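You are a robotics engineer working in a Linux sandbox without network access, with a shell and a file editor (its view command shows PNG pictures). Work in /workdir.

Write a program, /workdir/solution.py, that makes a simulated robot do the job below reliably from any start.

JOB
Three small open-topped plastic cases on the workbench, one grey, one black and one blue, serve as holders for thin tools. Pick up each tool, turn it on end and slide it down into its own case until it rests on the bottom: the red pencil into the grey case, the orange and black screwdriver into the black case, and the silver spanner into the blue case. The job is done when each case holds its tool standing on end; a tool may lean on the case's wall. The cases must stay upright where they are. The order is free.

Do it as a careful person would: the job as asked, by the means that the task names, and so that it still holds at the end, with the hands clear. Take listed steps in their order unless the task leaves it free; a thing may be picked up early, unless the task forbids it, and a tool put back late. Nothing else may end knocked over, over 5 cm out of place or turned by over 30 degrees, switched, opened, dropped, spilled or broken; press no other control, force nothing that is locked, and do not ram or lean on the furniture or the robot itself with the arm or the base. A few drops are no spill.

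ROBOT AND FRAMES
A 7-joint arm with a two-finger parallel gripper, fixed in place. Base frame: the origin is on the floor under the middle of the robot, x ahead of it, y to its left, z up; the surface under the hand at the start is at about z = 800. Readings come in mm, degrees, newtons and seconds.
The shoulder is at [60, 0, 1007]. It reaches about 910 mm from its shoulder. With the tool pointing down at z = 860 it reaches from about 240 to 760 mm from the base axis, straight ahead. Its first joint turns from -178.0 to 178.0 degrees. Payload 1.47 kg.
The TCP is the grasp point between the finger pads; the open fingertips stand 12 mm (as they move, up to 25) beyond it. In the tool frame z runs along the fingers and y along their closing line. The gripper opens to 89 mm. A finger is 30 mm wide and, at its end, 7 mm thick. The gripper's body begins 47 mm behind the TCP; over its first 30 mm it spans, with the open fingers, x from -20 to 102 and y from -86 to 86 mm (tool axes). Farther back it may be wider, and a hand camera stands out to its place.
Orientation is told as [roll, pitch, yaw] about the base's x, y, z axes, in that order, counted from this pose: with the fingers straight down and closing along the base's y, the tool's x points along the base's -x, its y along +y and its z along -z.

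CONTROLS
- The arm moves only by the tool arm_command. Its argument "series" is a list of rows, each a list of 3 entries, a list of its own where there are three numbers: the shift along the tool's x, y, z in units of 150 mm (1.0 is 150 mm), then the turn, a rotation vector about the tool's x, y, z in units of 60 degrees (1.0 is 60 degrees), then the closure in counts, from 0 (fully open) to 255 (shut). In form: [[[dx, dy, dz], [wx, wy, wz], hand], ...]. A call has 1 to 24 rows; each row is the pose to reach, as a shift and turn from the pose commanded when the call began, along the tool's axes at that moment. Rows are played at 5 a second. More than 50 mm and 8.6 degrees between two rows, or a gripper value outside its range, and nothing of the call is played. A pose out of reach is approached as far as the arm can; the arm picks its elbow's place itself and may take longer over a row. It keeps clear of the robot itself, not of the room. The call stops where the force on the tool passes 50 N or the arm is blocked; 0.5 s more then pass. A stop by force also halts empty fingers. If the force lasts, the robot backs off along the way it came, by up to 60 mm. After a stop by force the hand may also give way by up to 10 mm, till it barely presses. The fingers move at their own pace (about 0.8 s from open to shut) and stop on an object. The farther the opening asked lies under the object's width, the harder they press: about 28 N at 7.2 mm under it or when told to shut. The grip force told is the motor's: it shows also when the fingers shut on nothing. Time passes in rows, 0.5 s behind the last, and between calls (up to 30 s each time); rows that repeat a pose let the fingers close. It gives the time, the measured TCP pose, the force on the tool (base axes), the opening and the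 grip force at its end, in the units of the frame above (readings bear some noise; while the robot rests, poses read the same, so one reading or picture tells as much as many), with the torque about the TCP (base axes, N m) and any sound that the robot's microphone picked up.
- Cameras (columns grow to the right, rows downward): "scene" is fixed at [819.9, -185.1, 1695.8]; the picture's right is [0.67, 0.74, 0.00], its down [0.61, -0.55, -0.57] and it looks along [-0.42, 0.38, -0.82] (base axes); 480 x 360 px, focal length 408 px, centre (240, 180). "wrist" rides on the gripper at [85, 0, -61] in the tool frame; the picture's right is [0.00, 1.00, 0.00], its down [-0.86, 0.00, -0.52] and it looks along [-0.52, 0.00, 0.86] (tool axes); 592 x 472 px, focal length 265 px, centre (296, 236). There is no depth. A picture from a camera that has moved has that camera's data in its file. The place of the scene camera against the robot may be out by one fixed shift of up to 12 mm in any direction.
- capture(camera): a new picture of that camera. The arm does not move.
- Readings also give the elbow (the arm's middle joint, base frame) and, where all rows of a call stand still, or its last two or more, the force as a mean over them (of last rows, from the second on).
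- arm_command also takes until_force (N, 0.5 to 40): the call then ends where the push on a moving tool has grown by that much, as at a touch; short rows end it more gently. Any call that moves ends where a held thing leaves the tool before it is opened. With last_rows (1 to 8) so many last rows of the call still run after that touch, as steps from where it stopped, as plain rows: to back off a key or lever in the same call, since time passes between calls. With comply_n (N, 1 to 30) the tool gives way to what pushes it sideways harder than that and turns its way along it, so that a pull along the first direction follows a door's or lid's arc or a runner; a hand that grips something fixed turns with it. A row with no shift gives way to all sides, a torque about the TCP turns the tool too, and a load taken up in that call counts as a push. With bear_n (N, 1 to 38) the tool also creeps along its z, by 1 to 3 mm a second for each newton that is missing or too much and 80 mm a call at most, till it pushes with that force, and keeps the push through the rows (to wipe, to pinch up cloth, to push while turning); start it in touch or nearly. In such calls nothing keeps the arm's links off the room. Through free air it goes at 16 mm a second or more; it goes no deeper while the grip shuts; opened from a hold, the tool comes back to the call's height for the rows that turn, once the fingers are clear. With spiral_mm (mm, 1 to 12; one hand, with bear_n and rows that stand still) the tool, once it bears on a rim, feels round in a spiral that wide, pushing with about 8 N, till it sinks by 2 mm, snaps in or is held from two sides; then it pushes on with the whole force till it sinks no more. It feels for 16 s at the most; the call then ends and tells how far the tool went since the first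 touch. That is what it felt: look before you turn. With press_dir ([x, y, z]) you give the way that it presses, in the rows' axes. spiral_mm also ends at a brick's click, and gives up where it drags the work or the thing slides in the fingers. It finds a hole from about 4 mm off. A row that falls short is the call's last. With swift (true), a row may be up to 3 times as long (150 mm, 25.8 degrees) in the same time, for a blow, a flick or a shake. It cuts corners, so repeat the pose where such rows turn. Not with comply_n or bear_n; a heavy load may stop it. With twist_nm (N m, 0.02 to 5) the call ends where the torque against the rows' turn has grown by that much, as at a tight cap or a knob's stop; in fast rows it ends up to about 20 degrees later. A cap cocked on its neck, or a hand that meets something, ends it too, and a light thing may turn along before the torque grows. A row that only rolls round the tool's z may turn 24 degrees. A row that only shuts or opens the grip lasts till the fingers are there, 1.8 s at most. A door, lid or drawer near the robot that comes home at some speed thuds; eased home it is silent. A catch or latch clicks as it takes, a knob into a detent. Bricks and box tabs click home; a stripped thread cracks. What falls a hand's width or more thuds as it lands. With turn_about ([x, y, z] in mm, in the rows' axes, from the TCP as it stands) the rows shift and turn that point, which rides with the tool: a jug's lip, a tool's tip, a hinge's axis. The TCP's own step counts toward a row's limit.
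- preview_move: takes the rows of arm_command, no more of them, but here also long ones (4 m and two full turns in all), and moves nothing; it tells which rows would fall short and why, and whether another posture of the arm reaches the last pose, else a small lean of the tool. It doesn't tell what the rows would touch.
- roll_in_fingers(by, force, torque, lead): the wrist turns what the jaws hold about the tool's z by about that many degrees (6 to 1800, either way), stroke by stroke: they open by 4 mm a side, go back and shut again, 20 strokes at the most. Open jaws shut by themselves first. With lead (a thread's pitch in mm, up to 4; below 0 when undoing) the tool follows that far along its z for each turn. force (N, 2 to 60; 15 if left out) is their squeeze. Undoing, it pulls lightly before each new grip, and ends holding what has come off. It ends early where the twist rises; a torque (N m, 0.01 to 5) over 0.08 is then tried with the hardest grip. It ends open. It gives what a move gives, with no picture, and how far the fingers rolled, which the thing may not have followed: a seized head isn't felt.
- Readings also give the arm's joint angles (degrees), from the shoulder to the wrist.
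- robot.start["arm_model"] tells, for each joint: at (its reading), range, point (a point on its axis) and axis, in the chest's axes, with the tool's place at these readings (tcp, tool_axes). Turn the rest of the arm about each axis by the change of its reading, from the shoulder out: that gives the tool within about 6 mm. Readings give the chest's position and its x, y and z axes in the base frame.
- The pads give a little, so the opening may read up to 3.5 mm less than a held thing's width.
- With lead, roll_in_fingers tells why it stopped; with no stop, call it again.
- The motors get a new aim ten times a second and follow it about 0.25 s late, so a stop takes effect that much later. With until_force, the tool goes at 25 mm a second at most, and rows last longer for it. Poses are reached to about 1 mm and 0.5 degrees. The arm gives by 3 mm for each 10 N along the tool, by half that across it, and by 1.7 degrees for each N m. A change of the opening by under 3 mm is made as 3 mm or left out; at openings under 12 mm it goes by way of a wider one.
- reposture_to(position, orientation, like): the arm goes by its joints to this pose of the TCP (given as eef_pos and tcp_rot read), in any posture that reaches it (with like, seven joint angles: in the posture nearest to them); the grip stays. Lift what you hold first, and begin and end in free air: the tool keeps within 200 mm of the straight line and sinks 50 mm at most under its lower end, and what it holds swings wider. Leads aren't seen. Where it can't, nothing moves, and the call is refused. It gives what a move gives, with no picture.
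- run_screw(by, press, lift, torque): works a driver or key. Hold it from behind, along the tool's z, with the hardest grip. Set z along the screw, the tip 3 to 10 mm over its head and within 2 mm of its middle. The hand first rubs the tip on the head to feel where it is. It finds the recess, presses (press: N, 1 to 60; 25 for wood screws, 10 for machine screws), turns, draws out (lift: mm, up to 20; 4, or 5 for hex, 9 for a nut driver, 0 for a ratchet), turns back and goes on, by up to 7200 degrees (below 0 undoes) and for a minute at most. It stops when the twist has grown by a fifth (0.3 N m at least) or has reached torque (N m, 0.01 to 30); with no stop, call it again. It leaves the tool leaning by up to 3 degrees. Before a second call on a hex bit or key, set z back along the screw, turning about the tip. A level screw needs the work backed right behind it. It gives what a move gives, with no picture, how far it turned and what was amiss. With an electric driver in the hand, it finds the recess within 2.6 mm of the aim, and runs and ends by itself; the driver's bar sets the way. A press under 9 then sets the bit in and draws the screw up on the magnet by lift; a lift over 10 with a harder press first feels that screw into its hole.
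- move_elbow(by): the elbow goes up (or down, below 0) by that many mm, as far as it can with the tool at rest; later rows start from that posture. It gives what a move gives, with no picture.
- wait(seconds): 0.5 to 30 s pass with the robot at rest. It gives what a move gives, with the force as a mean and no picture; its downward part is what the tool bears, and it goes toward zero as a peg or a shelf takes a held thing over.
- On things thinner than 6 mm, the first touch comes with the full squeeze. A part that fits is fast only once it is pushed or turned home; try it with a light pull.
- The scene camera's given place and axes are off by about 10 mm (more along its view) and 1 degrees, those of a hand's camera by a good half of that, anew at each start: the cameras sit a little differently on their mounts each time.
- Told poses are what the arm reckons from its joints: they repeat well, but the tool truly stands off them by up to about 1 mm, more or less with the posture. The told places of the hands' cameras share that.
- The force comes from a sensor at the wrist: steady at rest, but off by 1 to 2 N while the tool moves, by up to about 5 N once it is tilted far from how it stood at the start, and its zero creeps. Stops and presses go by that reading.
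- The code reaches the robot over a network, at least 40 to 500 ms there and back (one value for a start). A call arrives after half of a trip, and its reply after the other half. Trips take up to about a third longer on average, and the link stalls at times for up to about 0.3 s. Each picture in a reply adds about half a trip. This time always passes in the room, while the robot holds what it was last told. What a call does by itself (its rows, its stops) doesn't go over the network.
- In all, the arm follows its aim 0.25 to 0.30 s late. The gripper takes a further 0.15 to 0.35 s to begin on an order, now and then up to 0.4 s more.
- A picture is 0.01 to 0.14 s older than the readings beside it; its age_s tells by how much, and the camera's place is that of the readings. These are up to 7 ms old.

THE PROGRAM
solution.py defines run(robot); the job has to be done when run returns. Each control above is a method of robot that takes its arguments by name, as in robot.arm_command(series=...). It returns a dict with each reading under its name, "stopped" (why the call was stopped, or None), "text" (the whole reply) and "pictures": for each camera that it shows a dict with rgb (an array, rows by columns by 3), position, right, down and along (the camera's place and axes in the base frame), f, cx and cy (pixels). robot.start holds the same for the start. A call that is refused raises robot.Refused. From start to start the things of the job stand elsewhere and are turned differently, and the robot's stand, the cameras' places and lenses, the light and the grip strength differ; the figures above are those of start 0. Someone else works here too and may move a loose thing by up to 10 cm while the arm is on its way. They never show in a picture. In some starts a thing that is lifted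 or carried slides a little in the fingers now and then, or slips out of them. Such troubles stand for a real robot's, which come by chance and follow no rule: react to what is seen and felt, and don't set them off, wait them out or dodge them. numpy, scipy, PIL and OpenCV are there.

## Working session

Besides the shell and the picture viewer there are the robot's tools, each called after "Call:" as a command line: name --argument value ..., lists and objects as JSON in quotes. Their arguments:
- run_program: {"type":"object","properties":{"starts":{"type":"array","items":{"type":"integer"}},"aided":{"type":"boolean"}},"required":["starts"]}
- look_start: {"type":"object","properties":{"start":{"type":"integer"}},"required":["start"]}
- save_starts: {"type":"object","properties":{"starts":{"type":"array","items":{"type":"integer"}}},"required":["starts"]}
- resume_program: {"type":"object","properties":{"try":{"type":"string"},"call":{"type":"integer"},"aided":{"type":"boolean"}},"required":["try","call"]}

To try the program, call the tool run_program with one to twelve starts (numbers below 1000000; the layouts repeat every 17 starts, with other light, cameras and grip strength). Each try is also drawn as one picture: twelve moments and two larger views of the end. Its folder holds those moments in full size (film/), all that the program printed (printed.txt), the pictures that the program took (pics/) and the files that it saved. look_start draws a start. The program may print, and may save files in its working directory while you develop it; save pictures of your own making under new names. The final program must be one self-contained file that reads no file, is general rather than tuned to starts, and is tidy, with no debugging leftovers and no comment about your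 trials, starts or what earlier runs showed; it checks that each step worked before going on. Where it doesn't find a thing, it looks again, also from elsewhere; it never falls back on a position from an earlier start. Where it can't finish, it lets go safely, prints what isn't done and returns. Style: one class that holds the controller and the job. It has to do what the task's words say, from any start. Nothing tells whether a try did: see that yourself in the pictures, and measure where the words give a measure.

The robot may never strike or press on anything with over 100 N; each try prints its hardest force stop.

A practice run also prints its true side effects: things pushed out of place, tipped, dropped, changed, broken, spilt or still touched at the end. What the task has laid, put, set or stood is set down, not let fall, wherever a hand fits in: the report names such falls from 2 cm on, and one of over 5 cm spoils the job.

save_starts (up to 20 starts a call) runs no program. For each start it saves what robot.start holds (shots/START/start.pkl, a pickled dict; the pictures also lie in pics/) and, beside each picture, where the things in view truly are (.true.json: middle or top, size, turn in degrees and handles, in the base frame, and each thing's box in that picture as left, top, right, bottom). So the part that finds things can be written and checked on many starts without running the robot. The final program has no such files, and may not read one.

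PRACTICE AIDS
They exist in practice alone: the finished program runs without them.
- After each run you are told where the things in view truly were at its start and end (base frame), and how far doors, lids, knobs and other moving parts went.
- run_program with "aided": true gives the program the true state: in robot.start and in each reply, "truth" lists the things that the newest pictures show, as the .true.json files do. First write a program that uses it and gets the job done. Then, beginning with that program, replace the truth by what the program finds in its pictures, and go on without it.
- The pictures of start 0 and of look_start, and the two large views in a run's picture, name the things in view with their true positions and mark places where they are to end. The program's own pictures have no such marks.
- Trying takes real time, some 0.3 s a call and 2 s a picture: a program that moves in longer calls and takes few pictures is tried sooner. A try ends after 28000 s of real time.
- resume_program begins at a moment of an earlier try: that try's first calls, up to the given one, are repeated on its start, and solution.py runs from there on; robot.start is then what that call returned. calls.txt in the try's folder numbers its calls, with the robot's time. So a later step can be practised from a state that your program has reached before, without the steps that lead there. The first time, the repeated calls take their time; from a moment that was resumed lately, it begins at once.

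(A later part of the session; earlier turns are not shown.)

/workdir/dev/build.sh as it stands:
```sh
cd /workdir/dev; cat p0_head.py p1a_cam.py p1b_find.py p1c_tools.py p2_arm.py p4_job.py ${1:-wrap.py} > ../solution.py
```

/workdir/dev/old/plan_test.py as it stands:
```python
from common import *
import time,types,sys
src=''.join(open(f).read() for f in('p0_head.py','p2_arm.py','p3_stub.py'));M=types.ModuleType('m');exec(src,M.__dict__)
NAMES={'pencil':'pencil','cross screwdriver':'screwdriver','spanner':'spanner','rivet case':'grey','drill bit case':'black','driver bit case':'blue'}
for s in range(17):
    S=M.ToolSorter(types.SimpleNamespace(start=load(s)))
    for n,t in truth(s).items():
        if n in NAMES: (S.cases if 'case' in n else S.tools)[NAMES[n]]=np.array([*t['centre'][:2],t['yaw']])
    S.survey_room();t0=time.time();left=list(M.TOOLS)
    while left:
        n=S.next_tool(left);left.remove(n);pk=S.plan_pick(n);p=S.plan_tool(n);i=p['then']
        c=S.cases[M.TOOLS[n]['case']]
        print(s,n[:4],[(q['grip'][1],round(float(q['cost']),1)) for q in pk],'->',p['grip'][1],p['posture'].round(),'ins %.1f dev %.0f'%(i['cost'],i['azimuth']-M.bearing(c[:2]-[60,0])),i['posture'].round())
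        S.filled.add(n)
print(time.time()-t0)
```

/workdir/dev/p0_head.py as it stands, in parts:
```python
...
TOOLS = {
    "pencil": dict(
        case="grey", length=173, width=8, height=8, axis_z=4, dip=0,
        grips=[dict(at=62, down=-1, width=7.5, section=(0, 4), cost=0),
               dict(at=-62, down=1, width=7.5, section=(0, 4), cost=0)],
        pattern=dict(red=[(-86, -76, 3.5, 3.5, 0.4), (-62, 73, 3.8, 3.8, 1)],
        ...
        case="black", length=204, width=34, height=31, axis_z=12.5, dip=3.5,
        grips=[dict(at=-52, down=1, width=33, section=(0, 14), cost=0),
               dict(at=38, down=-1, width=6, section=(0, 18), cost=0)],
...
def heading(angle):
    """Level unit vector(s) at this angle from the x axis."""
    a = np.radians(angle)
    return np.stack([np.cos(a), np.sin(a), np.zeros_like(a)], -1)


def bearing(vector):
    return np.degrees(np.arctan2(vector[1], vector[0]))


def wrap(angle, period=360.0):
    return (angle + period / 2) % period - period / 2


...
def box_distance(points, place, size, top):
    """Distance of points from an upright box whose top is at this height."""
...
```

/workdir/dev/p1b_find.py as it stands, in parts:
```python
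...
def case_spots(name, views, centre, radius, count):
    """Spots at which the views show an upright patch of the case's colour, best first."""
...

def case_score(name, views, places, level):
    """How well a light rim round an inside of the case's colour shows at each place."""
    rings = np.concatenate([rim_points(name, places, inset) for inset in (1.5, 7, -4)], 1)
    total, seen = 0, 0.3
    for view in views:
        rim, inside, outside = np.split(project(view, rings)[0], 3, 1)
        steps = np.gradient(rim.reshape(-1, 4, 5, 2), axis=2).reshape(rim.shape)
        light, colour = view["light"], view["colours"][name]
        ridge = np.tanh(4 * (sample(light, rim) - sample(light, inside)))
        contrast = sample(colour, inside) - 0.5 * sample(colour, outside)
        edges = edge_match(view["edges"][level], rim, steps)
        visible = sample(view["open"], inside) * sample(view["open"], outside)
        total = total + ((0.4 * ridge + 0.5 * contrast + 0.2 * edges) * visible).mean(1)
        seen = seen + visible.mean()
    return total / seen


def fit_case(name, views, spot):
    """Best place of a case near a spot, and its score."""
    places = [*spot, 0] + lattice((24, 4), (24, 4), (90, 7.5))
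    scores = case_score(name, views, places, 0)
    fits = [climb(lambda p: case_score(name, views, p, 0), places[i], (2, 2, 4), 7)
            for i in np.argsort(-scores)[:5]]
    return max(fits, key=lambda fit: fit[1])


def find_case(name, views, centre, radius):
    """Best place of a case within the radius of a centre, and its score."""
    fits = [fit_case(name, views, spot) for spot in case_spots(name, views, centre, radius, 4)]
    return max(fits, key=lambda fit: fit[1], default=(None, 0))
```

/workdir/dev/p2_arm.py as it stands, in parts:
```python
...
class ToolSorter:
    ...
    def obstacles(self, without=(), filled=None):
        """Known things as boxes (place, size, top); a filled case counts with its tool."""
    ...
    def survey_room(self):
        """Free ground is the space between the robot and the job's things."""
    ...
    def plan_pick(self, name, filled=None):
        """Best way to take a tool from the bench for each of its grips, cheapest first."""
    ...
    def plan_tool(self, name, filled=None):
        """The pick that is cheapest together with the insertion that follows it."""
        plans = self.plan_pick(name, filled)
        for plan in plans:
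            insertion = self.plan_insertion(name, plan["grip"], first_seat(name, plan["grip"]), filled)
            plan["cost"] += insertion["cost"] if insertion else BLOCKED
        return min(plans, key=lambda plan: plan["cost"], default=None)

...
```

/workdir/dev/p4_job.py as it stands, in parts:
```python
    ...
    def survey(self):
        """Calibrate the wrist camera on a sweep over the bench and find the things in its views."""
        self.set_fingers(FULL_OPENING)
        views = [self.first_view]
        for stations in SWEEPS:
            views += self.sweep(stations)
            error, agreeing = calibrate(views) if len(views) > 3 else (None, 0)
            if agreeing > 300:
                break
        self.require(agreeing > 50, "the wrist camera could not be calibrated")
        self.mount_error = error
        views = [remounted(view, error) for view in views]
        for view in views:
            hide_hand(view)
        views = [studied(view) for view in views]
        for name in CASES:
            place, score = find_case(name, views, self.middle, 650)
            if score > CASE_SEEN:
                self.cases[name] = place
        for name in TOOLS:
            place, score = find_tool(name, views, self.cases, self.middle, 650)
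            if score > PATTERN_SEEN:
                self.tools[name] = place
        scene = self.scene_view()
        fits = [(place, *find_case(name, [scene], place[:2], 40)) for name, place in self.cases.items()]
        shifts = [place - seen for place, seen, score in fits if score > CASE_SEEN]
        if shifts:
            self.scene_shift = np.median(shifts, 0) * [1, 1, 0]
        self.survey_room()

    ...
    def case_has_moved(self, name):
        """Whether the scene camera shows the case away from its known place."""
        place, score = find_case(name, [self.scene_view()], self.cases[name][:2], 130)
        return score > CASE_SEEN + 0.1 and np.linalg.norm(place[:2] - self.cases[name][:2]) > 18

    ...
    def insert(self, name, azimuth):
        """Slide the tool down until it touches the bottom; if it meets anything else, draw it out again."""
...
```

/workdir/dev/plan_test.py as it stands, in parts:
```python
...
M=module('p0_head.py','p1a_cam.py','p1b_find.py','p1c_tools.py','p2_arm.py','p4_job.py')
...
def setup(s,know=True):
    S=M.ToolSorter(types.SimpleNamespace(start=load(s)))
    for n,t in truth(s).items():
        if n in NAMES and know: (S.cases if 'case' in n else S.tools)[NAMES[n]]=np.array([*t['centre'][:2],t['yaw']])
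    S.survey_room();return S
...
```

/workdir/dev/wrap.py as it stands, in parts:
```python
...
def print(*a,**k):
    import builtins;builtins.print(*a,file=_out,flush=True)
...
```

```bash
cd /workdir; cat dev/plan_test.py dev/vis.py dev/common.py; ls runs; ls shots | tr '\n' ' '; cat runs/008_start41/dev.txt; nproc; free -g
```

```text
from vis import *
M=module('p0_head.py','p1a_cam.py','p1b_find.py','p1c_tools.py','p2_arm.py','p4_job.py')
NAMES={'pencil':'pencil','cross screwdriver':'screwdriver','spanner':'spanner','rivet case':'grey','drill bit case':'black','driver bit case':'blue'}
def setup(s,know=True):
    S=M.ToolSorter(types.SimpleNamespace(start=load(s)))
    for n,t in truth(s).items():
        if n in NAMES and know: (S.cases if 'case' in n else S.tools)[NAMES[n]]=np.array([*t['centre'][:2],t['yaw']])
    S.survey_room();return S
if __name__=='__main__':
  for s in range(17):
    S=setup(s,False)
    if s in (0,5,6,16):
      def travel(q):
        st,c=S.route(q);print('    sweep',q.round(),len(st),round(c,1));S.state=dict(S.state,**{'joint angles':q});return False
      S.travel=travel
      for sw in M.SWEEPS: S.sweep(sw)
    S=setup(s);t0=time.time();left=list(M.TOOLS);out=''
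    while left:
        n=S.next_tool(left);left.remove(n);p=S.plan_tool(n);g=p['grip'];seat=M.first_seat(n,g);i=S.plan_insertion(n,g,seat)
        cn=M.TOOLS[n]['case'];c=S.cases[cn];pos,fr=S.resting_pose(n,g,seat,i['azimuth'])
        sp=np.vstack([M.finger_spheres(g['width']),M.HAND_SPHERES]);gap=M.box_distance(pos+sp[:,:3]@fr.T,c,M.CASES[cn],800+M.CASES[cn][2])-sp[:,3]
        out+=' | %s %d %.1f ins %.1f gap %.0f/%.0f'%(n[:4],g['at'],p['cost'],i['cost'],gap[:16].min(),gap[16:].min())
        S.filled.add(n)
    print(s,out,'%.0fs'%(time.time()-t0))
from common import *
import types,glob,time,sys,os
def module(*files):
    M=types.ModuleType('m');exec(compile(''.join(open('/workdir/dev/'+f).read() for f in files),'src','exec'),M.__dict__);return M
def logs(pat='00[567]*'):
    for d in sorted(glob.glob('/workdir/runs/'+pat)):
        if os.path.exists(d+'/log.pkl'): yield d.split('/')[-1],pickle.load(open(d+'/log.pkl','rb'))
def wrist(L): return [e for e in L if e['pictures'] and 'wrist' in e['pictures']]
def cal(M,name,L):
    f='/workdir/dev/cal.pkl';C=pickle.load(open(f,'rb')) if os.path.exists(f) else {}
    if name not in C:
        W=wrist(L);C[name]=M.calibrate([M.make_view(w['pictures']['wrist']) for w in W[:1]+[w for w in W[1:] if w['state']['eef_pos'][2]>1000 and w['state']['gripper_width']>50][:8]])[0];pickle.dump(C,open(f,'wb'))
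    return C[name]
def prep(M,v):
    v['light']=np.log(np.float32(v['rgb']).mean(-1)+12);v['colours']=M.colour_maps(v);v['edges']=[M.edge_field(v,b) for b in (2.,1.)];return v
def view(M,e,err,full=True):
    v=M.remounted(M.make_view(e['pictures']['wrist']),err)
    M.hide_hand(v,np.array(e['state']['eef_pos']),rot_of(e['state']['tcp_rot']),e['state']['gripper_width'])
    return prep(M,v) if full else v
def tplace(t): return np.array([*t['centre'][:2],t['yaw']],float)
def first_truth(L):
    T={}
    for e in L:
        for n,t in e['truth'].items(): T.setdefault(n,t)
    return T
import pickle, json, numpy as np, cv2
from scipy.spatial.transform import Rotation as Rot
np.set_printoptions(precision=1,suppress=True,linewidth=160)
R0=np.diag([-1.,1,-1])
def rot_of(rpy): return Rot.from_euler('xyz',rpy,degrees=True).as_matrix()@R0
def load(s): return pickle.load(open(f'/workdir/shots/{s}/start.pkl','rb'))
def truth(s):
    th={}
    for c in ('scene','wrist'):
        for t in json.load(open(f'/workdir/shots/{s}/pics/000_{c}.true.json'))['things']: th[t['name']]=t
    return th
def proj(p,X):
    d=np.asarray(X,float)-p['position']; z=d@p['along']
    return np.stack([p['cx']+p['f']*(d@p['right'])/z,p['cy']+p['f']*(d@p['down'])/z],-1),z
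def ortho(p,x0,y0,nx,ny,res,z=800):
    gx,gy=np.meshgrid(x0+res*np.arange(nx),y0+res*np.arange(ny))
    uv,d=proj(p,np.stack([gx,gy,np.full(gx.shape,z)],-1))
    uv[d<1]=-100
    return cv2.remap(p['rgb'],(uv[...,0]-.5).astype('f4'),(uv[...,1]-.5).astype('f4'),cv2.INTER_LINEAR)
002_start0
003_start0
004_start3
005_start0
005_start2
006_start1
006_start10
006_start13
006_start14
006_start3
006_start4
006_start5
006_start7
007_start11
007_start12
007_start15
007_start16
007_start19
007_start24
007_start34
007_start41
007_start58
007_start6
007_start8
007_start9
008_start41
008_start6
0 1 10 11 12 13 14 15 16 2 3 4 5 6 7 8 9    13 survey calibrate (5, (array([-6.2, -0.8, -1.6,  0.3, -0.4,  0. ]), 2603))
   13 survey find_case grey err [2.6 0.4 0.2] 0.81
   13 survey find_case black err [ 0.2 -0.8  0.7] 0.90
   13 survey find_case blue err [-0.  -0.7  0.5] 0.95
   13 survey find_tool pencil err [ 1.3 -2.4  0.8] 0.53
   13 survey find_tool screwdriver err [ 1.  -0.5 -1.2] 0.84
   13 survey find_tool spanner err [ 1.9 -0.6  0.4] 0.87
   14 survey find_case grey err [ 42.6  -9.2 -66.5] 0.48
   14 survey find_case black err [33.4 -8.8 -1.8] 0.75
   14 survey find_case blue err [30.2  0.1 -0.2] 0.82
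   16 seek_case find_case grey err [-2.2 -1.6 -0.1] 0.80
   17 <lambda> find_tool pencil err [-1.3  7.6  0. ] 0.90
   20 seek_tool find_tool pencil err [ 1.5 -1.5  0.8] 0.93
   20 seek_tool trace_tool pencil err [ 1.3 -1.2  0.5] 0.69
   23 pick trace_tool pencil err [ 1.4 -1.3  0.4] 0.61
   29 see_seat trace_held pencil 62 seat [ 1.7 21.8 -0.6 -0.1] 0.74 err [-0.4 -0.5 -0.1] tilt 0 w 7.7
   31 see_seat trace_held pencil 62 seat [ 3.1 21.9 -0.4 -0.5] 0.78 err [ 0.9 -0.8 -0.3] tilt 0 w 7.7
   37 see_seat trace_held pencil 62 seat [ 3.6 21.6  1.   0.4] 0.73 err [0.4 1.1 0.1] tilt 91 w 7.7
   38 case_has_moved find_case grey err [-5.1 -8.4  1.1] 0.70
   41 insert foot_height 4.6
   50 seek_case find_case grey err [-0.4 -3.5 -0.9] 0.70
   50 stands_in_case showing_tool pencil 222 tilt 82 z [804.0, 975.0]
   52 seek_case find_case black err [ 10.2 -11.7  -0.1] 0.40
   54 seek_case find_case black err [-0.9 -1.3 -1.5] 0.81
   56 seek_tool find_tool screwdriver err [ 1.  -0.5 -1.2] 0.87
   56 seek_tool trace_tool screwdriver err [-0.2 -0.  -0.4] 0.91
   59 pick trace_tool screwdriver err [-0.   1.4 -0.4] 0.74
   65 see_seat trace_held screwdriver -52 seat [-0.8 10.5 -1.3  2.6] 0.59 err [ 0.5 -1.6  3.5] tilt 0 w 33.6
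   67 see_seat trace_held screwdriver -52 seat [-1.1 10.5 -1.   2.9] 0.64 err [ 0.4 -0.4  4.6] tilt 0 w 33.6
   73 see_seat trace_held screwdriver -52 seat [-0.  10.4 -0.5  3. ] 0.63 err [ 0.7 -0.5  3.8] tilt 87 w 33.6
   74 case_has_moved find_case black err [-1.2 -3.5 -1.3] 0.78
   77 insert foot_height 5.0
   86 seek_case find_case black err [-0.7 -2.5 -0.8] 0.79
   86 stands_in_case showing_tool screwdriver 940 tilt 52 z [799.0, 981.0]
   88 seek_case find_case blue err [-0.3 -3.9 -0.7] 0.84
   91 seek_tool find_tool spanner err [ 1.1 -1.2  0.6] 0.85
   91 seek_tool trace_tool spanner err [ 0.9 -0.5  0.9] 0.96
   94 pick trace_tool spanner err [ 0.8 -0.9  0.8] 0.74
   100 see_seat trace_held spanner 40 seat [ 0.7 19.8 -0.7 -0.1] 0.70 err [ 0.8  1.1 -1.2] tilt 1 w 18.4
   102 see_seat trace_held spanner 40 seat [ 0.6 19.8 -0.1  0.2] 0.70 err [ 0.8  1.5 -1.2] tilt 1 w 18.4
   107 see_seat trace_held spanner 40 seat [ 1.3 19.7 -0.2 -0. ] 0.60 err [ 1.1  1.6 -2.4] tilt 90 w 18.4
   108 case_has_moved find_case blue err [-1.4  3.5  0.2] 0.78
   111 insert foot_height 5.1
   120 seek_case find_case blue err [33.3  2.6 -5.8] 0.43
   122 seek_case find_case blue err [-1.  -2.5  1.1] 0.78
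   122 stands_in_case showing_tool spanner 204 tilt 79 z [803.0, 976.0]
The pencil stands in the grey case.
The screwdriver stands in the black case.
The spanner stands in the blue case.
time 205.1 calls 122 cpu 33.435595208
2
               total        used        free      shared  buff/cache   available
Mem:               3           0           3           0           0           3
Swap:              0           0           0
```

```bash
cd /workdir/dev; python - <<'E'
import re
s=open('p0_head.py').read()
s=s.replace("dict(at=-52, down=1, width=33, section=(0, 14), cost=0)","dict(at=-52, down=1, width=33, section=(0, 14), cost=8)")
open('p0_head.py','w').write(s)
s=open('p1b_find.py').read()
s=s.replace('''    fits = [fit_case(name, views, spot) for spot in case_spots(name, views, centre, radius, 4)]
    return max(fits, key=lambda fit: fit[1], default=(None, 0))''','''    fits = [fit_case(name, views, spot) for spot in (centre, *case_spots(name, views, centre, radius, 4))]
    return max(fits, key=lambda fit: fit[1])''')
s=s.replace("def case_score(name, views, places, level):","def case_score(name, views, places):").replace('view["edges"][level], rim','view["edges"][0], rim').replace("case_score(name, views, places, 0)","case_score(name, views, places)").replace("case_score(name, views, p, 0)","case_score(name, views, p)")
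open('p1b_find.py','w').write(s)
E
cat > d1.py <<'E'
from plan_test import *
rng=np.random.default_rng(1)
res={n:[] for n in M.TOOLS}
for s in range(17):
    S=setup(s);row=[]
    for n in M.TOOLS:
        base=S.tools[n].copy();p=S.plan_tool(n);row.append('%s %d %.1f'%(n[:4],p['grip']['at'],p['cost']))
        k=0
        while k<6:
            pl=base+[*(M.heading(rng.uniform(0,360))[:2]*rng.uniform(50,130)),rng.uniform(-40,40)]
            t=M.TOOLS[n];pts=np.array([*pl[:2],805])+M.heading(pl[2])*np.linspace(-.5,.5,30)[:,None]*t['length']
            gap=min(M.box_distance(pts,*b).min() for b in S.obstacles([n]))-t['width']/2
            if gap<3: continue
            k+=1;S.tools[n]=pl;S.survey_room();p=S.plan_tool(n)
            res[n].append((gap,p['grip']['at'] if p else 0,p['cost'] if p else 9999))
        S.tools[n]=base;S.survey_room()
    print(s,row)
for n,r in res.items():
    r=np.array(r);print(n,len(r),'blocked',(r[:,2]>=1000).sum(),'cost>8',(r[:,2]>8).sum(),'grips',dict(zip(*np.unique(r[:,1],return_counts=True))),'gaps of blocked',r[r[:,2]>=1000,0].round())
E
time python d1.py
```

```text
0 ['penc 62 9.0', 'scre 38 0.7', 'span -46 4.1']
1 ['penc 62 1.4', 'scre 38 0.5', 'span 40 1.8']
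2 ['penc -62 8.1', 'scre 38 3.4', 'span -46 1.6']
3 ['penc 62 0.6', 'scre 38 1.0', 'span -46 1.2']
4 ['penc 62 0.3', 'scre -52 9.3', 'span 40 7.1']
5 ['penc 62 0.6', 'scre 38 0.3', 'span -46 1.3']
6 ['penc -62 4.2', 'scre 38 0.5', 'span 40 2.4']
7 ['penc 62 0.6', 'scre 38 0.5', 'span 40 2.2']
8 ['penc 62 0.8', 'scre 38 0.8', 'span -46 0.4']
9 ['penc -62 1.0', 'scre 38 4.1', 'span -46 1.3']
10 ['penc 62 4.5', 'scre 38 0.9', 'span -46 0.9']
11 ['penc 62 1.0', 'scre 38 0.7', 'span 40 3.3']
12 ['penc -62 2.7', 'scre 38 6.2', 'span 40 2.3']
13 ['penc 62 0.6', 'scre 38 0.7', 'span -46 2.2']
14 ['penc -62 2.1', 'scre 38 0.5', 'span -46 3.1']
15 ['penc -62 2.5', 'scre 38 0.7', 'span 40 2.6']
16 ['penc 62 0.3', 'scre 38 0.6', 'span -46 0.6']
pencil 102 blocked 8 cost>8 21 grips {np.float64(-62.0): np.int64(45), np.float64(0.0): np.int64(2), np.float64(62.0): np.int64(55)} gaps of blocked [99.  9. 23. 17. 88. 69. 63. 84.]
screwdriver 102 blocked 2 cost>8 9 grips {np.float64(-52.0): np.int64(8), np.float64(38.0): np.int64(94)} gaps of blocked [17. 41.]
spanner 102 blocked 5 cost>8 9 grips {np.float64(-46.0): np.int64(60), np.float64(0.0): np.int64(1), np.float64(40.0): np.int64(41)} gaps of blocked [27. 36.  5. 16. 42.]
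real	2m8.623s
user	2m7.917s
sys	0m0.643s
```

```bash
cd /workdir/dev; cat > d2.py <<'E'
from plan_test import *
import copy
rng=np.random.default_rng(1)
HOLD=dict(pencil=[(a,7.5) for a in (-75,-45,-20,0,20,45,72)],screwdriver=[(-80,33),(-60,33),(-12,25),(20,6),(55,6),(80,6)],spanner=[(-76,21),(-30,12),(-10,12),(10,12),(73,29)])
for s in range(17):
    S=setup(s)
    for n in M.TOOLS:
        base=S.tools[n].copy();k=0
        while k<8:
            pl=base+[*(M.heading(rng.uniform(0,360))[:2]*rng.uniform(50,130)),rng.uniform(-40,40)]
            t=M.TOOLS[n];pts=np.array([*pl[:2],805])+M.heading(pl[2])*np.linspace(-.5,.5,30)[:,None]*t['length']
            gap=min(M.box_distance(pts,*b).min() for b in S.obstacles([n]))-t['width']/2
            if gap<3: continue
            k+=1;S.tools[n]=pl;S.survey_room();p=S.plan_pick(n)
            if not p or p[0]['cost']>=1000:
                g0=t['grips'];t['grips']=[dict(at=a,width=w,down=d,cost=0) for a,w in HOLD[n] for d in (-1,1)]
                q=S.plan_pick(n);t['grips']=g0
                print(s,n,'gap %.0f'%gap,'r %.0f'%np.linalg.norm(pl[:2]-S.shoulder[:2]),'rel yaw %.0f'%M.wrap(pl[2]-M.bearing(pl[:2]-S.shoulder[:2]),180),[round(x['cost']) for x in p],[(x['grip']['at'],x['grip']['down'],round(x['cost'])) for x in q[:3]])
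        S.tools[n]=base;S.survey_room()
E
time python d2.py; python - <<'E'
import sys;sys.path.insert(0,'/workdir/dev')
from plan_test import *
for s in range(17):
    S=setup(s);print(s,{n[:4]:int(np.linalg.norm(p[:2]-S.shoulder[:2])) for n,p in {**S.tools,**S.cases}.items()})
E
```

```text
0 pencil gap 99 r 750 rel yaw -53 [1015] [(72, -1, 11), (72, 1, 12)]
0 spanner gap 27 r 503 rel yaw -74 [1008, 1029] [(10, -1, 1), (10, 1, 1), (73, 1, 1)]
3 screwdriver gap 13 r 446 rel yaw 7 [1006, 1023] [(55, 1, 0), (80, 1, 0), (20, 1, 0)]
4 spanner gap 24 r 756 rel yaw -5 [2027] [(73, 1, 1), (73, -1, 4)]
5 pencil gap 64 r 772 rel yaw -84 [] []
7 screwdriver gap 11 r 560 rel yaw 76 [1021, 1023] [(80, 1, 1), (-80, -1, 3), (80, -1, 4)]
11 spanner gap 45 r 539 rel yaw -82 [1011, 1011] [(-10, 1, 0), (-10, -1, 0), (-30, -1, 0)]
11 spanner gap 15 r 464 rel yaw -69 [1016, 1032] [(73, 1, 3), (73, -1, 3), (-76, 1, 1011)]
12 screwdriver gap 49 r 695 rel yaw -22 [1021] [(-80, 1, 4), (-80, -1, 4), (-60, 1, 1012)]
13 pencil gap 159 r 729 rel yaw 87 [] []
14 pencil gap 35 r 747 rel yaw 71 [] []
14 pencil gap 3 r 682 rel yaw 45 [1052] [(20, -1, 4), (0, -1, 7), (-20, 1, 1011)]
14 pencil gap 6 r 573 rel yaw 63 [1022, 1035] [(-75, -1, 1021), (-75, 1, 1022), (-45, -1, 1022)]
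15 pencil gap 22 r 726 rel yaw -90 [] []
15 pencil gap 82 r 726 rel yaw -84 [1015] [(-75, -1, 1014), (-75, 1, 1018)]
16 spanner gap 18 r 713 rel yaw -64 [1018] [(-30, -1, 2), (-10, -1, 3), (-10, 1, 8)]
0 {'penc': 659, 'scre': 432, 'span': 486, 'grey': 602, 'blac': 456, 'blue': 660}
1 {'penc': 530, 'scre': 647, 'span': 602, 'grey': 775, 'blac': 673, 'blue': 823}
2 {'penc': 560, 'scre': 431, 'span': 497, 'grey': 706, 'blac': 743, 'blue': 610}
3 {'penc': 444, 'scre': 332, 'span': 492, 'grey': 649, 'blac': 568, 'blue': 468}
4 {'penc': 578, 'scre': 548, 'span': 639, 'grey': 769, 'blac': 821, 'blue': 727}
5 {'penc': 651, 'scre': 512, 'span': 489, 'grey': 639, 'blac': 849, 'blue': 824}
6 {'penc': 512, 'scre': 451, 'span': 496, 'grey': 718, 'blac': 679, 'blue': 606}
7 {'penc': 408, 'scre': 453, 'span': 489, 'grey': 666, 'blac': 633, 'blue': 562}
8 {'penc': 433, 'scre': 357, 'span': 468, 'grey': 609, 'blac': 664, 'blue': 552}
9 {'penc': 501, 'scre': 467, 'span': 582, 'grey': 787, 'blac': 770, 'blue': 734}
10 {'penc': 514, 'scre': 414, 'span': 629, 'grey': 802, 'blac': 756, 'blue': 646}
11 {'penc': 542, 'scre': 379, 'span': 471, 'grey': 648, 'blac': 526, 'blue': 679}
12 {'penc': 574, 'scre': 590, 'span': 487, 'grey': 634, 'blac': 641, 'blue': 718}
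13 {'penc': 637, 'scre': 543, 'span': 501, 'grey': 666, 'blac': 833, 'blue': 679}
14 {'penc': 658, 'scre': 542, 'span': 551, 'grey': 784, 'blac': 674, 'blue': 844}
15 {'penc': 659, 'scre': 528, 'span': 628, 'grey': 742, 'blac': 805, 'blue': 783}
16 {'penc': 379, 'scre': 485, 'span': 609, 'grey': 691, 'blac': 674, 'blue': 572}
real	0m42.220s
user	0m41.687s
sys	0m0.684s
```

```bash
cd /workdir/dev; sed -i 's/find_case(name, \[scene\], place\[:2\], 40)/find_case(name, [scene], place[:2], 60)/; s/return score > CASE_SEEN + 0.1 and/return score > CASE_SEEN + 0.15 and/' p4_job.py; sh build.sh
cat > summ2.py <<'E'
import sys,glob,re,numpy as np
for d in sorted(glob.glob('/workdir/runs/'+sys.argv[1]+'*'),key=lambda d:(d.split('/')[-1][:3],int(d.split('start')[1]))):
    try: L=open(d+'/dev.txt').read().split('\n')
    except OSError: continue
    print('==',d.split('/')[-1],[l for l in L if l.startswith('time')][0][:20],' '.join('%s:%s/%s'%(m[1][:4],m[2],m[3]) for l in L for m in [re.search(r'showing_tool (\w+) (\d+) tilt (\d+)',l)] if m),'feet',[l.split()[-1] for l in L if 'foot_height' in l],
          'grips',sorted({m[1][:4]+m[2] for l in L for m in [re.search(r'trace_held (\w+) (-?\d+)',l)] if m}))
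    for l in L:
        m=re.search(r'(find_case|find_tool|trace_tool) (\w+) err \[(.*?)\] (-?[\d.]+)',l);show=False
        if m:
            e=np.abs(np.array(m[3].split(),float));sc=float(m[4]);scene='case_has_moved' in l or (' survey find_case' in l and scene0)
            if scene: show='case_has_moved' in l and sc>.7 and e[:2].max()>16
            else: show=e[:2].max()>5 or e[2]>4 or sc<dict(find_case=.62,find_tool=.68,trace_tool=.45)[m[1]]
            scene0='survey find_tool' in l or scene
        elif 'trace_held' in l:
            m=re.search(r'seat \[(.*?)\] (-?[\d.]+) err (\[(.*?)\])?',l);st=np.array(m[1].split(),float)
            show=float(m[2])<.45 or (m[4] and np.abs(np.array(m[4].split(),float)).max()>5) or abs(st[0])>8 or abs(st[3])>8
        elif 'calibrate' in l: scene0=False;show=int(re.search(r'(\d+)\)\)',l)[1])<800
        elif 'showing_tool' in l or 'foot_height' in l or 'stands in' in l or l.startswith('time') or not l.strip(): pass
        else: show=True
        if show: print('  ',re.sub(r'\s+',' ',l)[:170])
E
python summ2.py 008
```

```text
== 008_start6 time 257.4 calls 149 penc:117/84 scre:153/82 span:603/83 feet ['6.2', '6.7', '6.2'] grips ['penc62', 'scre38', 'span40']
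   Setback with the screwdriver: the fingers missed it.
    81 see_seat trace_held screwdriver 38 seat [ 0. 15.7 -1.5 -2.7] 0.43 err [-1. -1.3 2.5] tilt 0 w 6.1
== 008_start41 time 205.1 calls 122 penc:222/82 scre:940/52 span:204/79 feet ['4.6', '5.0', '5.1'] grips ['penc62', 'scre-52', 'span40']
    13 survey find_tool pencil err [ 1.3 -2.4 0.8] 0.53
    17 <lambda> find_tool pencil err [-1.3 7.6 0. ] 0.90
    52 seek_case find_case black err [ 10.2 -11.7 -0.1] 0.40
    120 seek_case find_case blue err [33.3 2.6 -5.8] 0.43
```

Call:
run_program --starts '[102,103,104,105,106,107,108,109,110,111,112,113]' --aided true

```text
start 102: the program ran to its end; ended at 250 s after 137 calls; force stops 0; side effects: none; picture: runs/009_start102/film.png
truly, at the start (base frame, mm): pencil middle [508.0, 484.0, 804.0], turned 166.0 degrees; rivet case middle [660.0, -52.0, 865.0], turned -81.0 degrees; cross screwdriver middle [332.0, 336.0, 815.0], turned -38.0 degrees; drill bit case middle [484.0, 170.0, 853.0], turned -84.0 degrees; spanner middle [543.0, -61.0, 804.0], turned 77.0 degrees; driver bit case middle [614.0, 360.0, 855.0], turned -73.0 degrees
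truly, at the end (base frame, mm): pencil middle [688.0, -59.0, 890.0], turned -31.0 degrees; rivet case middle [659.0, -51.0, 865.0], turned -81.0 degrees; cross screwdriver middle [491.0, 173.0, 905.0], turned -104.0 degrees; drill bit case middle [484.0, 170.0, 853.0], turned -84.0 degrees; spanner middle [635.0, 380.0, 891.0], turned 65.0 degrees; driver bit case middle [614.0, 360.0, 855.0], turned -73.0 degrees; feeder jar middle [766.0, -30.0, 886.0], turned 180.0 degrees

start 103: the program ran to its end; ended at 265 s after 118 calls; force stops 0; side effects: none; picture: runs/009_start103/film.png
truly, at the start (base frame, mm): pencil middle [221.0, 506.0, 804.0], turned -90.0 degrees; rivet case middle [713.0, 418.0, 865.0], turned -155.0 degrees; cross screwdriver middle [503.0, 472.0, 815.0], turned 24.0 degrees; drill bit case middle [356.0, 605.0, 853.0], turned 37.0 degrees; spanner middle [590.0, 287.0, 804.0], turned 102.0 degrees; driver bit case middle [549.0, 663.0, 855.0], turned -129.0 degrees
truly, at the end (base frame, mm): pencil middle [737.0, 399.0, 890.0], turned -33.0 degrees; rivet case middle [713.0, 418.0, 865.0], turned -155.0 degrees; cross screwdriver middle [356.0, 613.0, 905.0], turned -87.0 degrees; drill bit case middle [356.0, 605.0, 853.0], turned 37.0 degrees; spanner middle [522.0, 670.0, 889.0], turned -166.0 degrees; driver bit case middle [549.0, 663.0, 855.0], turned -129.0 degrees

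start 104: the program ran to its end; ended at 284 s after 133 calls; force stops 0; side effects: none; picture: runs/009_start104/film.png
truly, at the start (base frame, mm): pencil middle [160.0, 552.0, 804.0], turned -10.0 degrees; rivet case middle [601.0, 455.0, 865.0], turned -153.0 degrees; cross screwdriver middle [247.0, 389.0, 815.0], turned -127.0 degrees; drill bit case middle [321.0, 696.0, 853.0], turned 93.0 degrees; spanner middle [469.0, 284.0, 804.0], turned 118.0 degrees; driver bit case middle [363.0, 530.0, 855.0], turned 133.0 degrees
truly, at the end (base frame, mm): pencil middle [624.0, 436.0, 890.0], turned 171.0 degrees; rivet case middle [602.0, 456.0, 865.0], turned -153.0 degrees; cross screwdriver middle [297.0, 670.0, 900.0], turned -133.0 degrees; drill bit case middle [321.0, 695.0, 853.0], turned 93.0 degrees; spanner middle [375.0, 553.0, 890.0], turned -114.0 degrees; driver bit case middle [363.0, 530.0, 855.0], turned 133.0 degrees; feeder jar middle [775.0, 450.0, 886.0], turned -135.0 degrees; feeder jar middle [810.0, 558.0, 886.0], turned -135.0 degrees; feeder jar lid middle [775.0, 450.0, 807.0], turned -135.0 degrees; feeder jar lid middle [810.0, 558.0, 807.0], turned -135.0 degrees; lower nuc lid middle [726.0, 834.0, 1056.0], turned -110.0 degrees; upper nuc box middle [726.0, 834.0, 1188.0], turned -110.0 degrees; hive frame middle [691.0, 846.0, 1194.0], turned -110.0 degrees; hive frame middle [657.0, 859.0, 1194.0], turned -110.0 degrees; hive frame middle [726.0, 835.0, 1194.0], turned -110.0 degrees; hive frame middle [760.0, 821.0, 1194.0], turned -110.0 degrees

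start 105: the program ran to its end; ended at 875 s after 453 calls; force stops 0; side effects: none; picture: runs/009_start105/film.png
truly, at the start (base frame, mm): pencil middle [493.0, 101.0, 804.0], turned -103.0 degrees; rivet case middle [618.0, -333.0, 865.0], turned -26.0 degrees; cross screwdriver middle [379.0, 94.0, 815.0], turned -108.0 degrees; drill bit case middle [618.0, 110.0, 853.0], turned 68.0 degrees; spanner middle [338.0, -407.0, 804.0], turned -32.0 degrees; driver bit case middle [509.0, -135.0, 855.0], turned -71.0 degrees; glue bottle middle [280.0, 400.0, 887.0], turned -150.0 degrees; hand brush middle [580.0, 330.0, 839.0], turned 174.0 degrees
truly, at the end (base frame, mm): pencil middle [641.0, -313.0, 890.0], turned 15.0 degrees; rivet case middle [617.0, -333.0, 865.0], turned -26.0 degrees; cross screwdriver middle [469.0, 130.0, 815.0], turned -13.0 degrees; drill bit case middle [618.0, 110.0, 853.0], turned 68.0 degrees; spanner middle [528.0, -145.0, 891.0], turned 150.0 degrees; driver bit case middle [509.0, -135.0, 855.0], turned -71.0 degrees; glue bottle middle [280.0, 400.0, 887.0], turned -150.0 degrees; hand brush middle [580.0, 330.0, 839.0], turned 174.0 degrees; paint brush middle [500.0, 460.0, 808.0], turned -177.0 degrees

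start 106: the program ran to its end; ended at 259 s after 121 calls; force stops 0; side effects: none; picture: runs/009_start106/film.png
truly, at the start (base frame, mm): pencil middle [293.0, 530.0, 804.0], turned 48.0 degrees; rivet case middle [573.0, 573.0, 865.0], turned -141.0 degrees; cross screwdriver middle [539.0, 267.0, 815.0], turned 50.0 degrees; drill bit case middle [493.0, 697.0, 853.0], turned 171.0 degrees; spanner middle [556.0, 405.0, 804.0], turned -115.0 degrees; driver bit case middle [679.0, 381.0, 855.0], turned -45.0 degrees; glue bottle middle [-14.0, 764.0, 887.0], turned -105.0 degrees
truly, at the end (base frame, mm): pencil middle [600.0, 559.0, 890.0], turned 173.0 degrees; rivet case middle [573.0, 573.0, 865.0], turned -141.0 degrees; cross screwdriver middle [514.0, 714.0, 906.0], turned -146.0 degrees; drill bit case middle [493.0, 697.0, 853.0], turned 171.0 degrees; spanner middle [707.0, 392.0, 890.0], turned 0.0 degrees; driver bit case middle [679.0, 381.0, 855.0], turned -45.0 degrees; feeder jar middle [846.0, 521.0, 886.0], turned -135.0 degrees; feeder jar lid middle [846.0, 521.0, 807.0], turned -135.0 degrees; feeder jar middle [880.0, 629.0, 886.0], turned -135.0 degrees; feeder jar lid middle [880.0, 629.0, 807.0], turned -135.0 degrees

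start 107: the program ran to its end; ended at 572 s after 349 calls; force stops 0; side effects: spanner on the floor; picture: runs/009_start107/film.png
truly, at the start (base frame, mm): pencil middle [130.0, 648.0, 804.0], turned 22.0 degrees; rivet case middle [569.0, 387.0, 865.0], turned 158.0 degrees; cross screwdriver middle [287.0, 460.0, 815.0], turned -166.0 degrees; drill bit case middle [300.0, 815.0, 853.0], turned -25.0 degrees; spanner middle [425.0, 326.0, 804.0], turned 15.0 degrees; driver bit case middle [598.0, 625.0, 855.0], turned 75.0 degrees
truly, at the end (base frame, mm): pencil middle [590.0, 408.0, 889.0], turned -156.0 degrees; rivet case middle [569.0, 387.0, 865.0], turned 158.0 degrees; cross screwdriver middle [475.0, 850.0, 808.0], turned 124.0 degrees; drill bit case middle [300.0, 815.0, 853.0], turned -25.0 degrees; driver bit case middle [598.0, 625.0, 855.0], turned 75.0 degrees
truly, parts that move: orange bar clamp sliding jaw slides from 576 (shut) to -131 (open) mm: -0.3 at the start, -0.3 to -0.3 on the way, -0.3 at the end; black bar clamp sliding jaw slides from 429 (shut) to -310 (open) mm: -0.3 at the start, -0.3 to -0.3 on the way, -0.3 at the end; black bar clamp screw handle turns from 0 (shut) to 360 (open) degrees: 0 at the start, 0 to 0 on the way, 0 at the end

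start 108: the program ran to its end; ended at 260 s after 122 calls; force stops 0; side effects: none; picture: runs/009_start108/film.png
truly, at the start (base frame, mm): pencil middle [81.0, 512.0, 804.0], turned -98.0 degrees; rivet case middle [639.0, 426.0, 865.0], turned 11.0 degrees; cross screwdriver middle [288.0, 390.0, 815.0], turned -171.0 degrees; drill bit case middle [229.0, 658.0, 853.0], turned 154.0 degrees; spanner middle [527.0, 169.0, 804.0], turned 177.0 degrees; driver bit case middle [398.0, 504.0, 855.0], turned -161.0 degrees
truly, at the end (base frame, mm): pencil middle [640.0, 453.0, 890.0], turned -67.0 degrees; rivet case middle [640.0, 427.0, 865.0], turned 10.0 degrees; cross screwdriver middle [227.0, 663.0, 905.0], turned -73.0 degrees; drill bit case middle [229.0, 657.0, 853.0], turned 154.0 degrees; spanner middle [404.0, 533.0, 890.0], turned 73.0 degrees; driver bit case middle [398.0, 504.0, 855.0], turned -161.0 degrees; hand brush middle [177.0, 855.0, 839.0], turned -141.0 degrees

start 109: the program ran to its end; ended at 211 s after 116 calls; force stops 0; side effects: none; picture: runs/009_start109/film.png
truly, at the start (base frame, mm): pencil middle [409.0, 212.0, 804.0], turned 165.0 degrees; rivet case middle [647.0, -316.0, 865.0], turned -121.0 degrees; cross screwdriver middle [512.0, 31.0, 815.0], turned -88.0 degrees; drill bit case middle [692.0, -35.0, 853.0], turned -42.0 degrees; spanner middle [427.0, -323.0, 804.0], turned 42.0 degrees; driver bit case middle [592.0, 183.0, 855.0], turned 97.0 degrees
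truly, at the end (base frame, mm): pencil middle [664.0, -340.0, 890.0], turned -71.0 degrees; rivet case middle [647.0, -316.0, 865.0], turned -121.0 degrees; cross screwdriver middle [720.0, -30.0, 906.0], turned 3.0 degrees; drill bit case middle [692.0, -34.0, 853.0], turned -42.0 degrees; spanner middle [615.0, 199.0, 890.0], turned 59.0 degrees; driver bit case middle [592.0, 183.0, 855.0], turned 97.0 degrees; hand brush middle [680.0, 430.0, 839.0], turned 174.0 degrees

start 110: the program ran to its end; ended at 265 s after 133 calls; force stops 0; side effects: none; picture: runs/009_start110/film.png
truly, at the start (base frame, mm): pencil middle [334.0, 336.0, 804.0], turned -56.0 degrees; rivet case middle [650.0, -153.0, 865.0], turned -35.0 degrees; cross screwdriver middle [383.0, 153.0, 815.0], turned 40.0 degrees; drill bit case middle [642.0, 320.0, 853.0], turned 12.0 degrees; spanner middle [528.0, -19.0, 804.0], turned -76.0 degrees; driver bit case middle [581.0, 183.0, 855.0], turned -121.0 degrees
truly, at the end (base frame, mm): pencil middle [644.0, -183.0, 890.0], turned -79.0 degrees; rivet case middle [650.0, -153.0, 865.0], turned -35.0 degrees; cross screwdriver middle [662.0, 310.0, 906.0], turned -12.0 degrees; drill bit case middle [642.0, 320.0, 853.0], turned 12.0 degrees; spanner middle [596.0, 160.0, 887.0], turned 94.0 degrees; driver bit case middle [581.0, 183.0, 855.0], turned -121.0 degrees; feeder jar middle [766.0, -130.0, 886.0], turned 180.0 degrees; feeder jar middle [867.0, -78.0, 886.0], turned 180.0 degrees; feeder jar lid middle [766.0, -130.0, 807.0], turned 180.0 degrees

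start 111: the program ran to its end; ended at 240 s after 132 calls; force stops 0; side effects: none; picture: runs/009_start111/film.png
truly, at the start (base frame, mm): pencil middle [351.0, 408.0, 804.0], turned 81.0 degrees; rivet case middle [795.0, 284.0, 865.0], turned 94.0 degrees; cross screwdriver middle [431.0, 285.0, 815.0], turned -130.0 degrees; drill bit case middle [619.0, 530.0, 853.0], turned -81.0 degrees; spanner middle [573.0, 277.0, 804.0], turned -100.0 degrees; driver bit case middle [701.0, 359.0, 855.0], turned 69.0 degrees
truly, at the end (base frame, mm): pencil middle [825.0, 299.0, 890.0], turned -131.0 degrees; rivet case middle [797.0, 285.0, 865.0], turned 93.0 degrees; cross screwdriver middle [637.0, 541.0, 906.0], turned 22.0 degrees; drill bit case middle [618.0, 530.0, 853.0], turned -81.0 degrees; spanner middle [725.0, 338.0, 890.0], turned -55.0 degrees; driver bit case middle [701.0, 359.0, 855.0], turned 69.0 degrees; feeder jar middle [881.0, 415.0, 886.0], turned -135.0 degrees; hive frame middle [763.0, 824.0, 1194.0], turned -110.0 degrees; hive frame middle [797.0, 810.0, 1194.0], turned -110.0 degrees; feeder jar middle [916.0, 523.0, 886.0], turned -135.0 degrees; upper nuc box middle [832.0, 799.0, 1188.0], turned -110.0 degrees; lower nuc lid middle [832.0, 799.0, 1056.0], turned -110.0 degrees; hive frame middle [832.0, 799.0, 1194.0], turned -110.0 degrees

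start 112: the program ran to its end; ended at 218 s after 121 calls; force stops 0; side effects: none; picture: runs/009_start112/film.png
truly, at the start (base frame, mm): pencil middle [308.0, 451.0, 804.0], turned -125.0 degrees; rivet case middle [769.0, 375.0, 865.0], turned 68.0 degrees; cross screwdriver middle [343.0, 303.0, 815.0], turned 167.0 degrees; drill bit case middle [472.0, 634.0, 853.0], turned -61.0 degrees; spanner middle [557.0, 387.0, 804.0], turned -81.0 degrees; driver bit case middle [389.0, 557.0, 855.0], turned 55.0 degrees
truly, at the end (base frame, mm): pencil middle [799.0, 376.0, 890.0], turned 18.0 degrees; rivet case middle [769.0, 375.0, 865.0], turned 68.0 degrees; cross screwdriver middle [473.0, 654.0, 906.0], turned 99.0 degrees; drill bit case middle [472.0, 634.0, 853.0], turned -61.0 degrees; spanner middle [417.0, 554.0, 889.0], turned -179.0 degrees; driver bit case middle [389.0, 557.0, 855.0], turned 55.0 degrees; hand brush middle [283.0, 820.0, 839.0], turned -141.0 degrees; glue bottle middle [21.0, 658.0, 887.0], turned -105.0 degrees

start 113: the program ran to its end; ended at 241 s after 134 calls; force stops 0; side effects: none; picture: runs/009_start113/film.png
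truly, at the start (base frame, mm): pencil middle [498.0, 320.0, 804.0], turned -119.0 degrees; rivet case middle [701.0, -96.0, 865.0], turned 148.0 degrees; cross screwdriver middle [426.0, 101.0, 815.0], turned -92.0 degrees; drill bit case middle [572.0, 121.0, 853.0], turned -154.0 degrees; spanner middle [529.0, -47.0, 804.0], turned -94.0 degrees; driver bit case middle [670.0, 300.0, 855.0], turned -71.0 degrees
truly, at the end (base frame, mm): pencil middle [697.0, -126.0, 890.0], turned -72.0 degrees; rivet case middle [701.0, -96.0, 865.0], turned 148.0 degrees; cross screwdriver middle [590.0, 109.0, 906.0], turned -32.0 degrees; drill bit case middle [572.0, 121.0, 853.0], turned -154.0 degrees; spanner middle [689.0, 295.0, 891.0], turned -102.0 degrees; driver bit case middle [670.0, 300.0, 855.0], turned -71.0 degrees; feeder jar middle [816.0, -80.0, 886.0], turned 180.0 degrees; feeder jar middle [917.0, -28.0, 886.0], turned 180.0 degrees; feeder jar lid middle [816.0, -80.0, 807.0], turned 180.0 degrees
truly, parts that move: orange bar clamp sliding jaw slides from 576 (shut) to -131 (open) mm: -0.3 at the start, -0.3 to -0.3 on the way, -0.3 at the end; orange bar clamp screw handle turns from 0 (shut) to 360 (open) degrees: -0 at the start, -0 to -0 on the way, -0 at the end
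```

```bash
cd /workdir/dev; python summ2.py 009 | awk '/^==/{n=0} {n++; if(n<=16)print}'
```

```text
== 009_start102 time 249.5 calls 137 span:835/82 penc:99/84 scre:158/93 feet ['3.1', '2.5', '4.6'] grips ['penc62', 'scre38', 'span40']
   Setback with the spanner: the fingers missed it.
    48 see_seat trace_held spanner 40 seat [-0.4 29.2 -0.3 27.6] 0.79 err [-1.5 0.9 -0.4] tilt 28 w 18.4
    53 see_seat trace_held spanner 40 seat [ 0.8 30.1 -1.5 29.9] 0.69 err [-1.3 -0.2 -0.7] tilt 92 w 18.4
    55 see_seat trace_held spanner 40 seat [ 0.8 30.1 -1.2 29.9] 0.68 err [-1.3 -0. 0.3] tilt 90 w 18.4
== 009_start103 time 263.8 calls 118 span:860/94 penc:242/86 scre:176/93 feet ['2.3', '5.3', '3.4'] grips ['penc62', 'scre38', 'span40']
    10 survey find_case blue err [-5.4 -2.5 0.1] 0.72
== 009_start104 time 283.0 calls 133 scre:230/115 span:628/83 penc:167/84 feet ['5.6', '0.5', '7.1'] grips ['penc-62', 'scre38', 'span-46']
   Setback with the screwdriver: the fingers missed it.
== 009_start105 time 875.3 calls 453 penc:56/85 span:814/82 feet ['0.3', '1.1'] grips ['penc62', 'scre38', 'span-46']
    ! 65 reposture_to 145.7 ['follow', '<genexpr>', 'travel'] ['stopped: the held thing left the tool; the commanded pose is now the measured one']
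   Setback with the screwdriver: it was not brought to its case.
    72 seek_tool find_tool screwdriver err [-111. 26.3 179.6] 0.72
    72 seek_tool trace_tool screwdriver err [-110. 12.9 -174.5] 0.36
    74 seek_tool find_tool screwdriver err [-109.5 23.7 -178.8] 0.71
    74 seek_tool trace_tool screwdriver err [-115.1 17.8 -173.4] 0.35
    77 pick trace_tool screwdriver err [-102.6 16.1 -177. ] 0.37
    79 pick trace_tool screwdriver err [-99.3 25.5 175.7] 0.37
    81 pick trace_tool screwdriver err [-99.3 25.7 175.4] 0.37
   Setback with the screwdriver: the fingers missed it.
    93 seek_tool find_tool screwdriver err [-107.9 18.4 -174.4] 0.68
    93 seek_tool trace_tool screwdriver err [-111.8 11.2 -168.2] 0.30
    95 seek_tool find_tool screwdriver err [-105.6 20. -176.2] 0.69
    95 seek_tool trace_tool screwdriver err [-103.2 23.7 178.7] 0.32
    96 <lambda> find_tool screwdriver err [-1.4 4.7 -4.4] 0.74
== 009_start106 time 258.6 calls 121 scre:812/77 penc:76/85 span:751/81 feet ['4.1', '4.8', '7.7'] grips ['penc-62', 'scre-52', 'span40']
== 009_start107 time 572.0 calls 349 penc:84/84 feet ['7.6'] grips ['penc-62', 'scre38', 'span-46']
    10 survey find_case black err [-27.6 -69.9 1.9] 0.55
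    27 see_seat trace_held screwdriver 38 seat [ 2.3 13.7 0.5 -1.3] 0.38 err [3. 1.3 1.7] tilt 1 w 5.9
    29 see_seat trace_held screwdriver 38 seat [ 2.5 13.7 0.4 -1.3] 0.43 err [3. 1.3 1.8] tilt 1 w 5.9
    36 case_has_moved find_case black err [ 19. -11.8 -0.2] 0.75
    45 see_seat trace_held screwdriver 38 seat [ 0.2 15.5 -0.6 4.8] 0.43 err [ 1.8 -1.7 1.1] tilt 99 w 5.9
    48 case_has_moved find_case black err [ 19.2 -11.4 0.2] 0.77
    57 see_seat trace_held screwdriver 38 seat [-5.4 16.6 -0.3 8.5] 0.54 err [ 2.9 -0.6 2.9] tilt 95 w 5.9
    59 see_seat trace_held screwdriver 38 seat [-5.6 16.6 -0.2 8.4] 0.55 err [ 2.9 -1.1 2.6] tilt 93 w 5.9
    60 case_has_moved find_case black err [ 19.4 -11.8 1.2] 0.77
    69 see_seat trace_held screwdriver 38 seat [-14.8 18.7 0.3 16.2] 0.32 err [-0.2 -0.7 4.7] tilt 103 w 5.9
   Setback with the screwdriver: it does not sit in the fingers as it should.
    92 see_seat trace_held screwdriver 38 seat [ 1.5 13.6 0.9 -1.3] 0.37 err [3.1 1.4 1.7] tilt 0 w 5.9
    ! 93 arm_command 162.7 ['rise', 'pick', 'stow'] ['stopped in row 9: the held thing left the tool; the commanded pose is now the measured one']
   Setback with the screwdriver: it slipped out.
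    111 see_seat trace_held screwdriver 38 seat [ 2.1 13.9 0.6 -1.4] 0.41 err [ 3.3 2. -4.9] tilt 157 w 5.9
== 009_start108 time 259.0 calls 122 penc:103/91 scre:146/93 span:935/82 feet ['8.4', '5.2', '6.2'] grips ['penc-62', 'scre38', 'span40']
    64 see_seat trace_held screwdriver 38 seat [ 1.3 15.9 -0.5 -3.9] 0.41 err [ 0.4 -0.3 2.1] tilt 0 w 6.0
== 009_start109 time 211.3 calls 116 scre:245/79 penc:113/84 span:758/80 feet ['6.6', '3.0', '4.5'] grips ['penc62', 'scre38', 'span40']
    15 seek_tool find_tool screwdriver err [ 1.1 5.1 -0.4] 0.87
    44 seek_case find_case black err [1. 3. 1.4] 0.61
    98 see_seat trace_held spanner 40 seat [-0.3 27.2 -1.8 21.6] 0.58 err [-0.4 -0.9 -0.9] tilt 22 w 18.5
    102 see_seat trace_held spanner 40 seat [ 0.1 28.1 -2.1 24.3] 0.54 err [-0.4 -1.2 -0.6] tilt 92 w 18.5
    104 see_seat trace_held spanner 40 seat [ 0.5 28. -1.8 24.4] 0.50 err [ 0.3 -0.4 -0.9] tilt 90 w 18.5
== 009_start110 time 264.3 calls 133 penc:114/89 scre:141/83 span:638/103 feet ['6.2', '7.5', '2.6'] grips ['penc62', 'scre38', 'span-46']
   Setback with the pencil: the fingers missed it.
    51 case_has_moved find_case grey err [ 10.6 -17. 1.3] 0.71
== 009_start111 time 240.2 calls 132 penc:206/86 span:783/83 scre:227/82 feet ['11.0', '8.7', '10.4'] grips ['penc-62', 'scre38', 'span40']
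    22 pick trace_tool screwdriver err [-34. 106.6 1.8] 0.07
   Setback with the screwdriver: it is no longer where it lay.
    31 seek_tool trace_tool pencil err [0.8 0.3 0.4] 0.39
    48 see_seat trace_held pencil -62 seat [ 2.6 20.9 1.3 -0.1] 0.86 err [ 7.7 -1.2 -0.4] tilt 90 w 7.6
    119 see_seat trace_held screwdriver 38 seat [ 1.9 15.1 1.6 -1.3] 0.60 err [6.1 0.1 3. ] tilt 91 w 6.0
== 009_start112 time 217.6 calls 121 penc:113/84 scre:179/83 span:807/80 feet ['6.7', '7.3', '2.3'] grips ['penc62', 'scre38', 'span-46']
    65 see_seat trace_held screwdriver 38 seat [ 1.8 13.4 -0.3 -1.5] 0.43 err [ 1.2 -0.3 1. ] tilt 0 w 6.0
== 009_start113 time 241.1 calls 134 penc:109/85 span:862/91 scre:157/84 feet ['5.2', '0.5', '6.3'] grips ['penc62', 'scre38', 'span40']
    ! 61 arm_command 117.8 ['rise', 'pick', 'stow'] ['stopped in row 8: the held thing left the tool; the commanded pose is now the measured one']
   Setback with the spanner: it slipped out.
    113 see_seat trace_held screwdriver 38 seat [ 2.6 12.5 0.5 -0.8] 0.40 err [1.3 0.7 1. ] tilt 1 w 6.0
```

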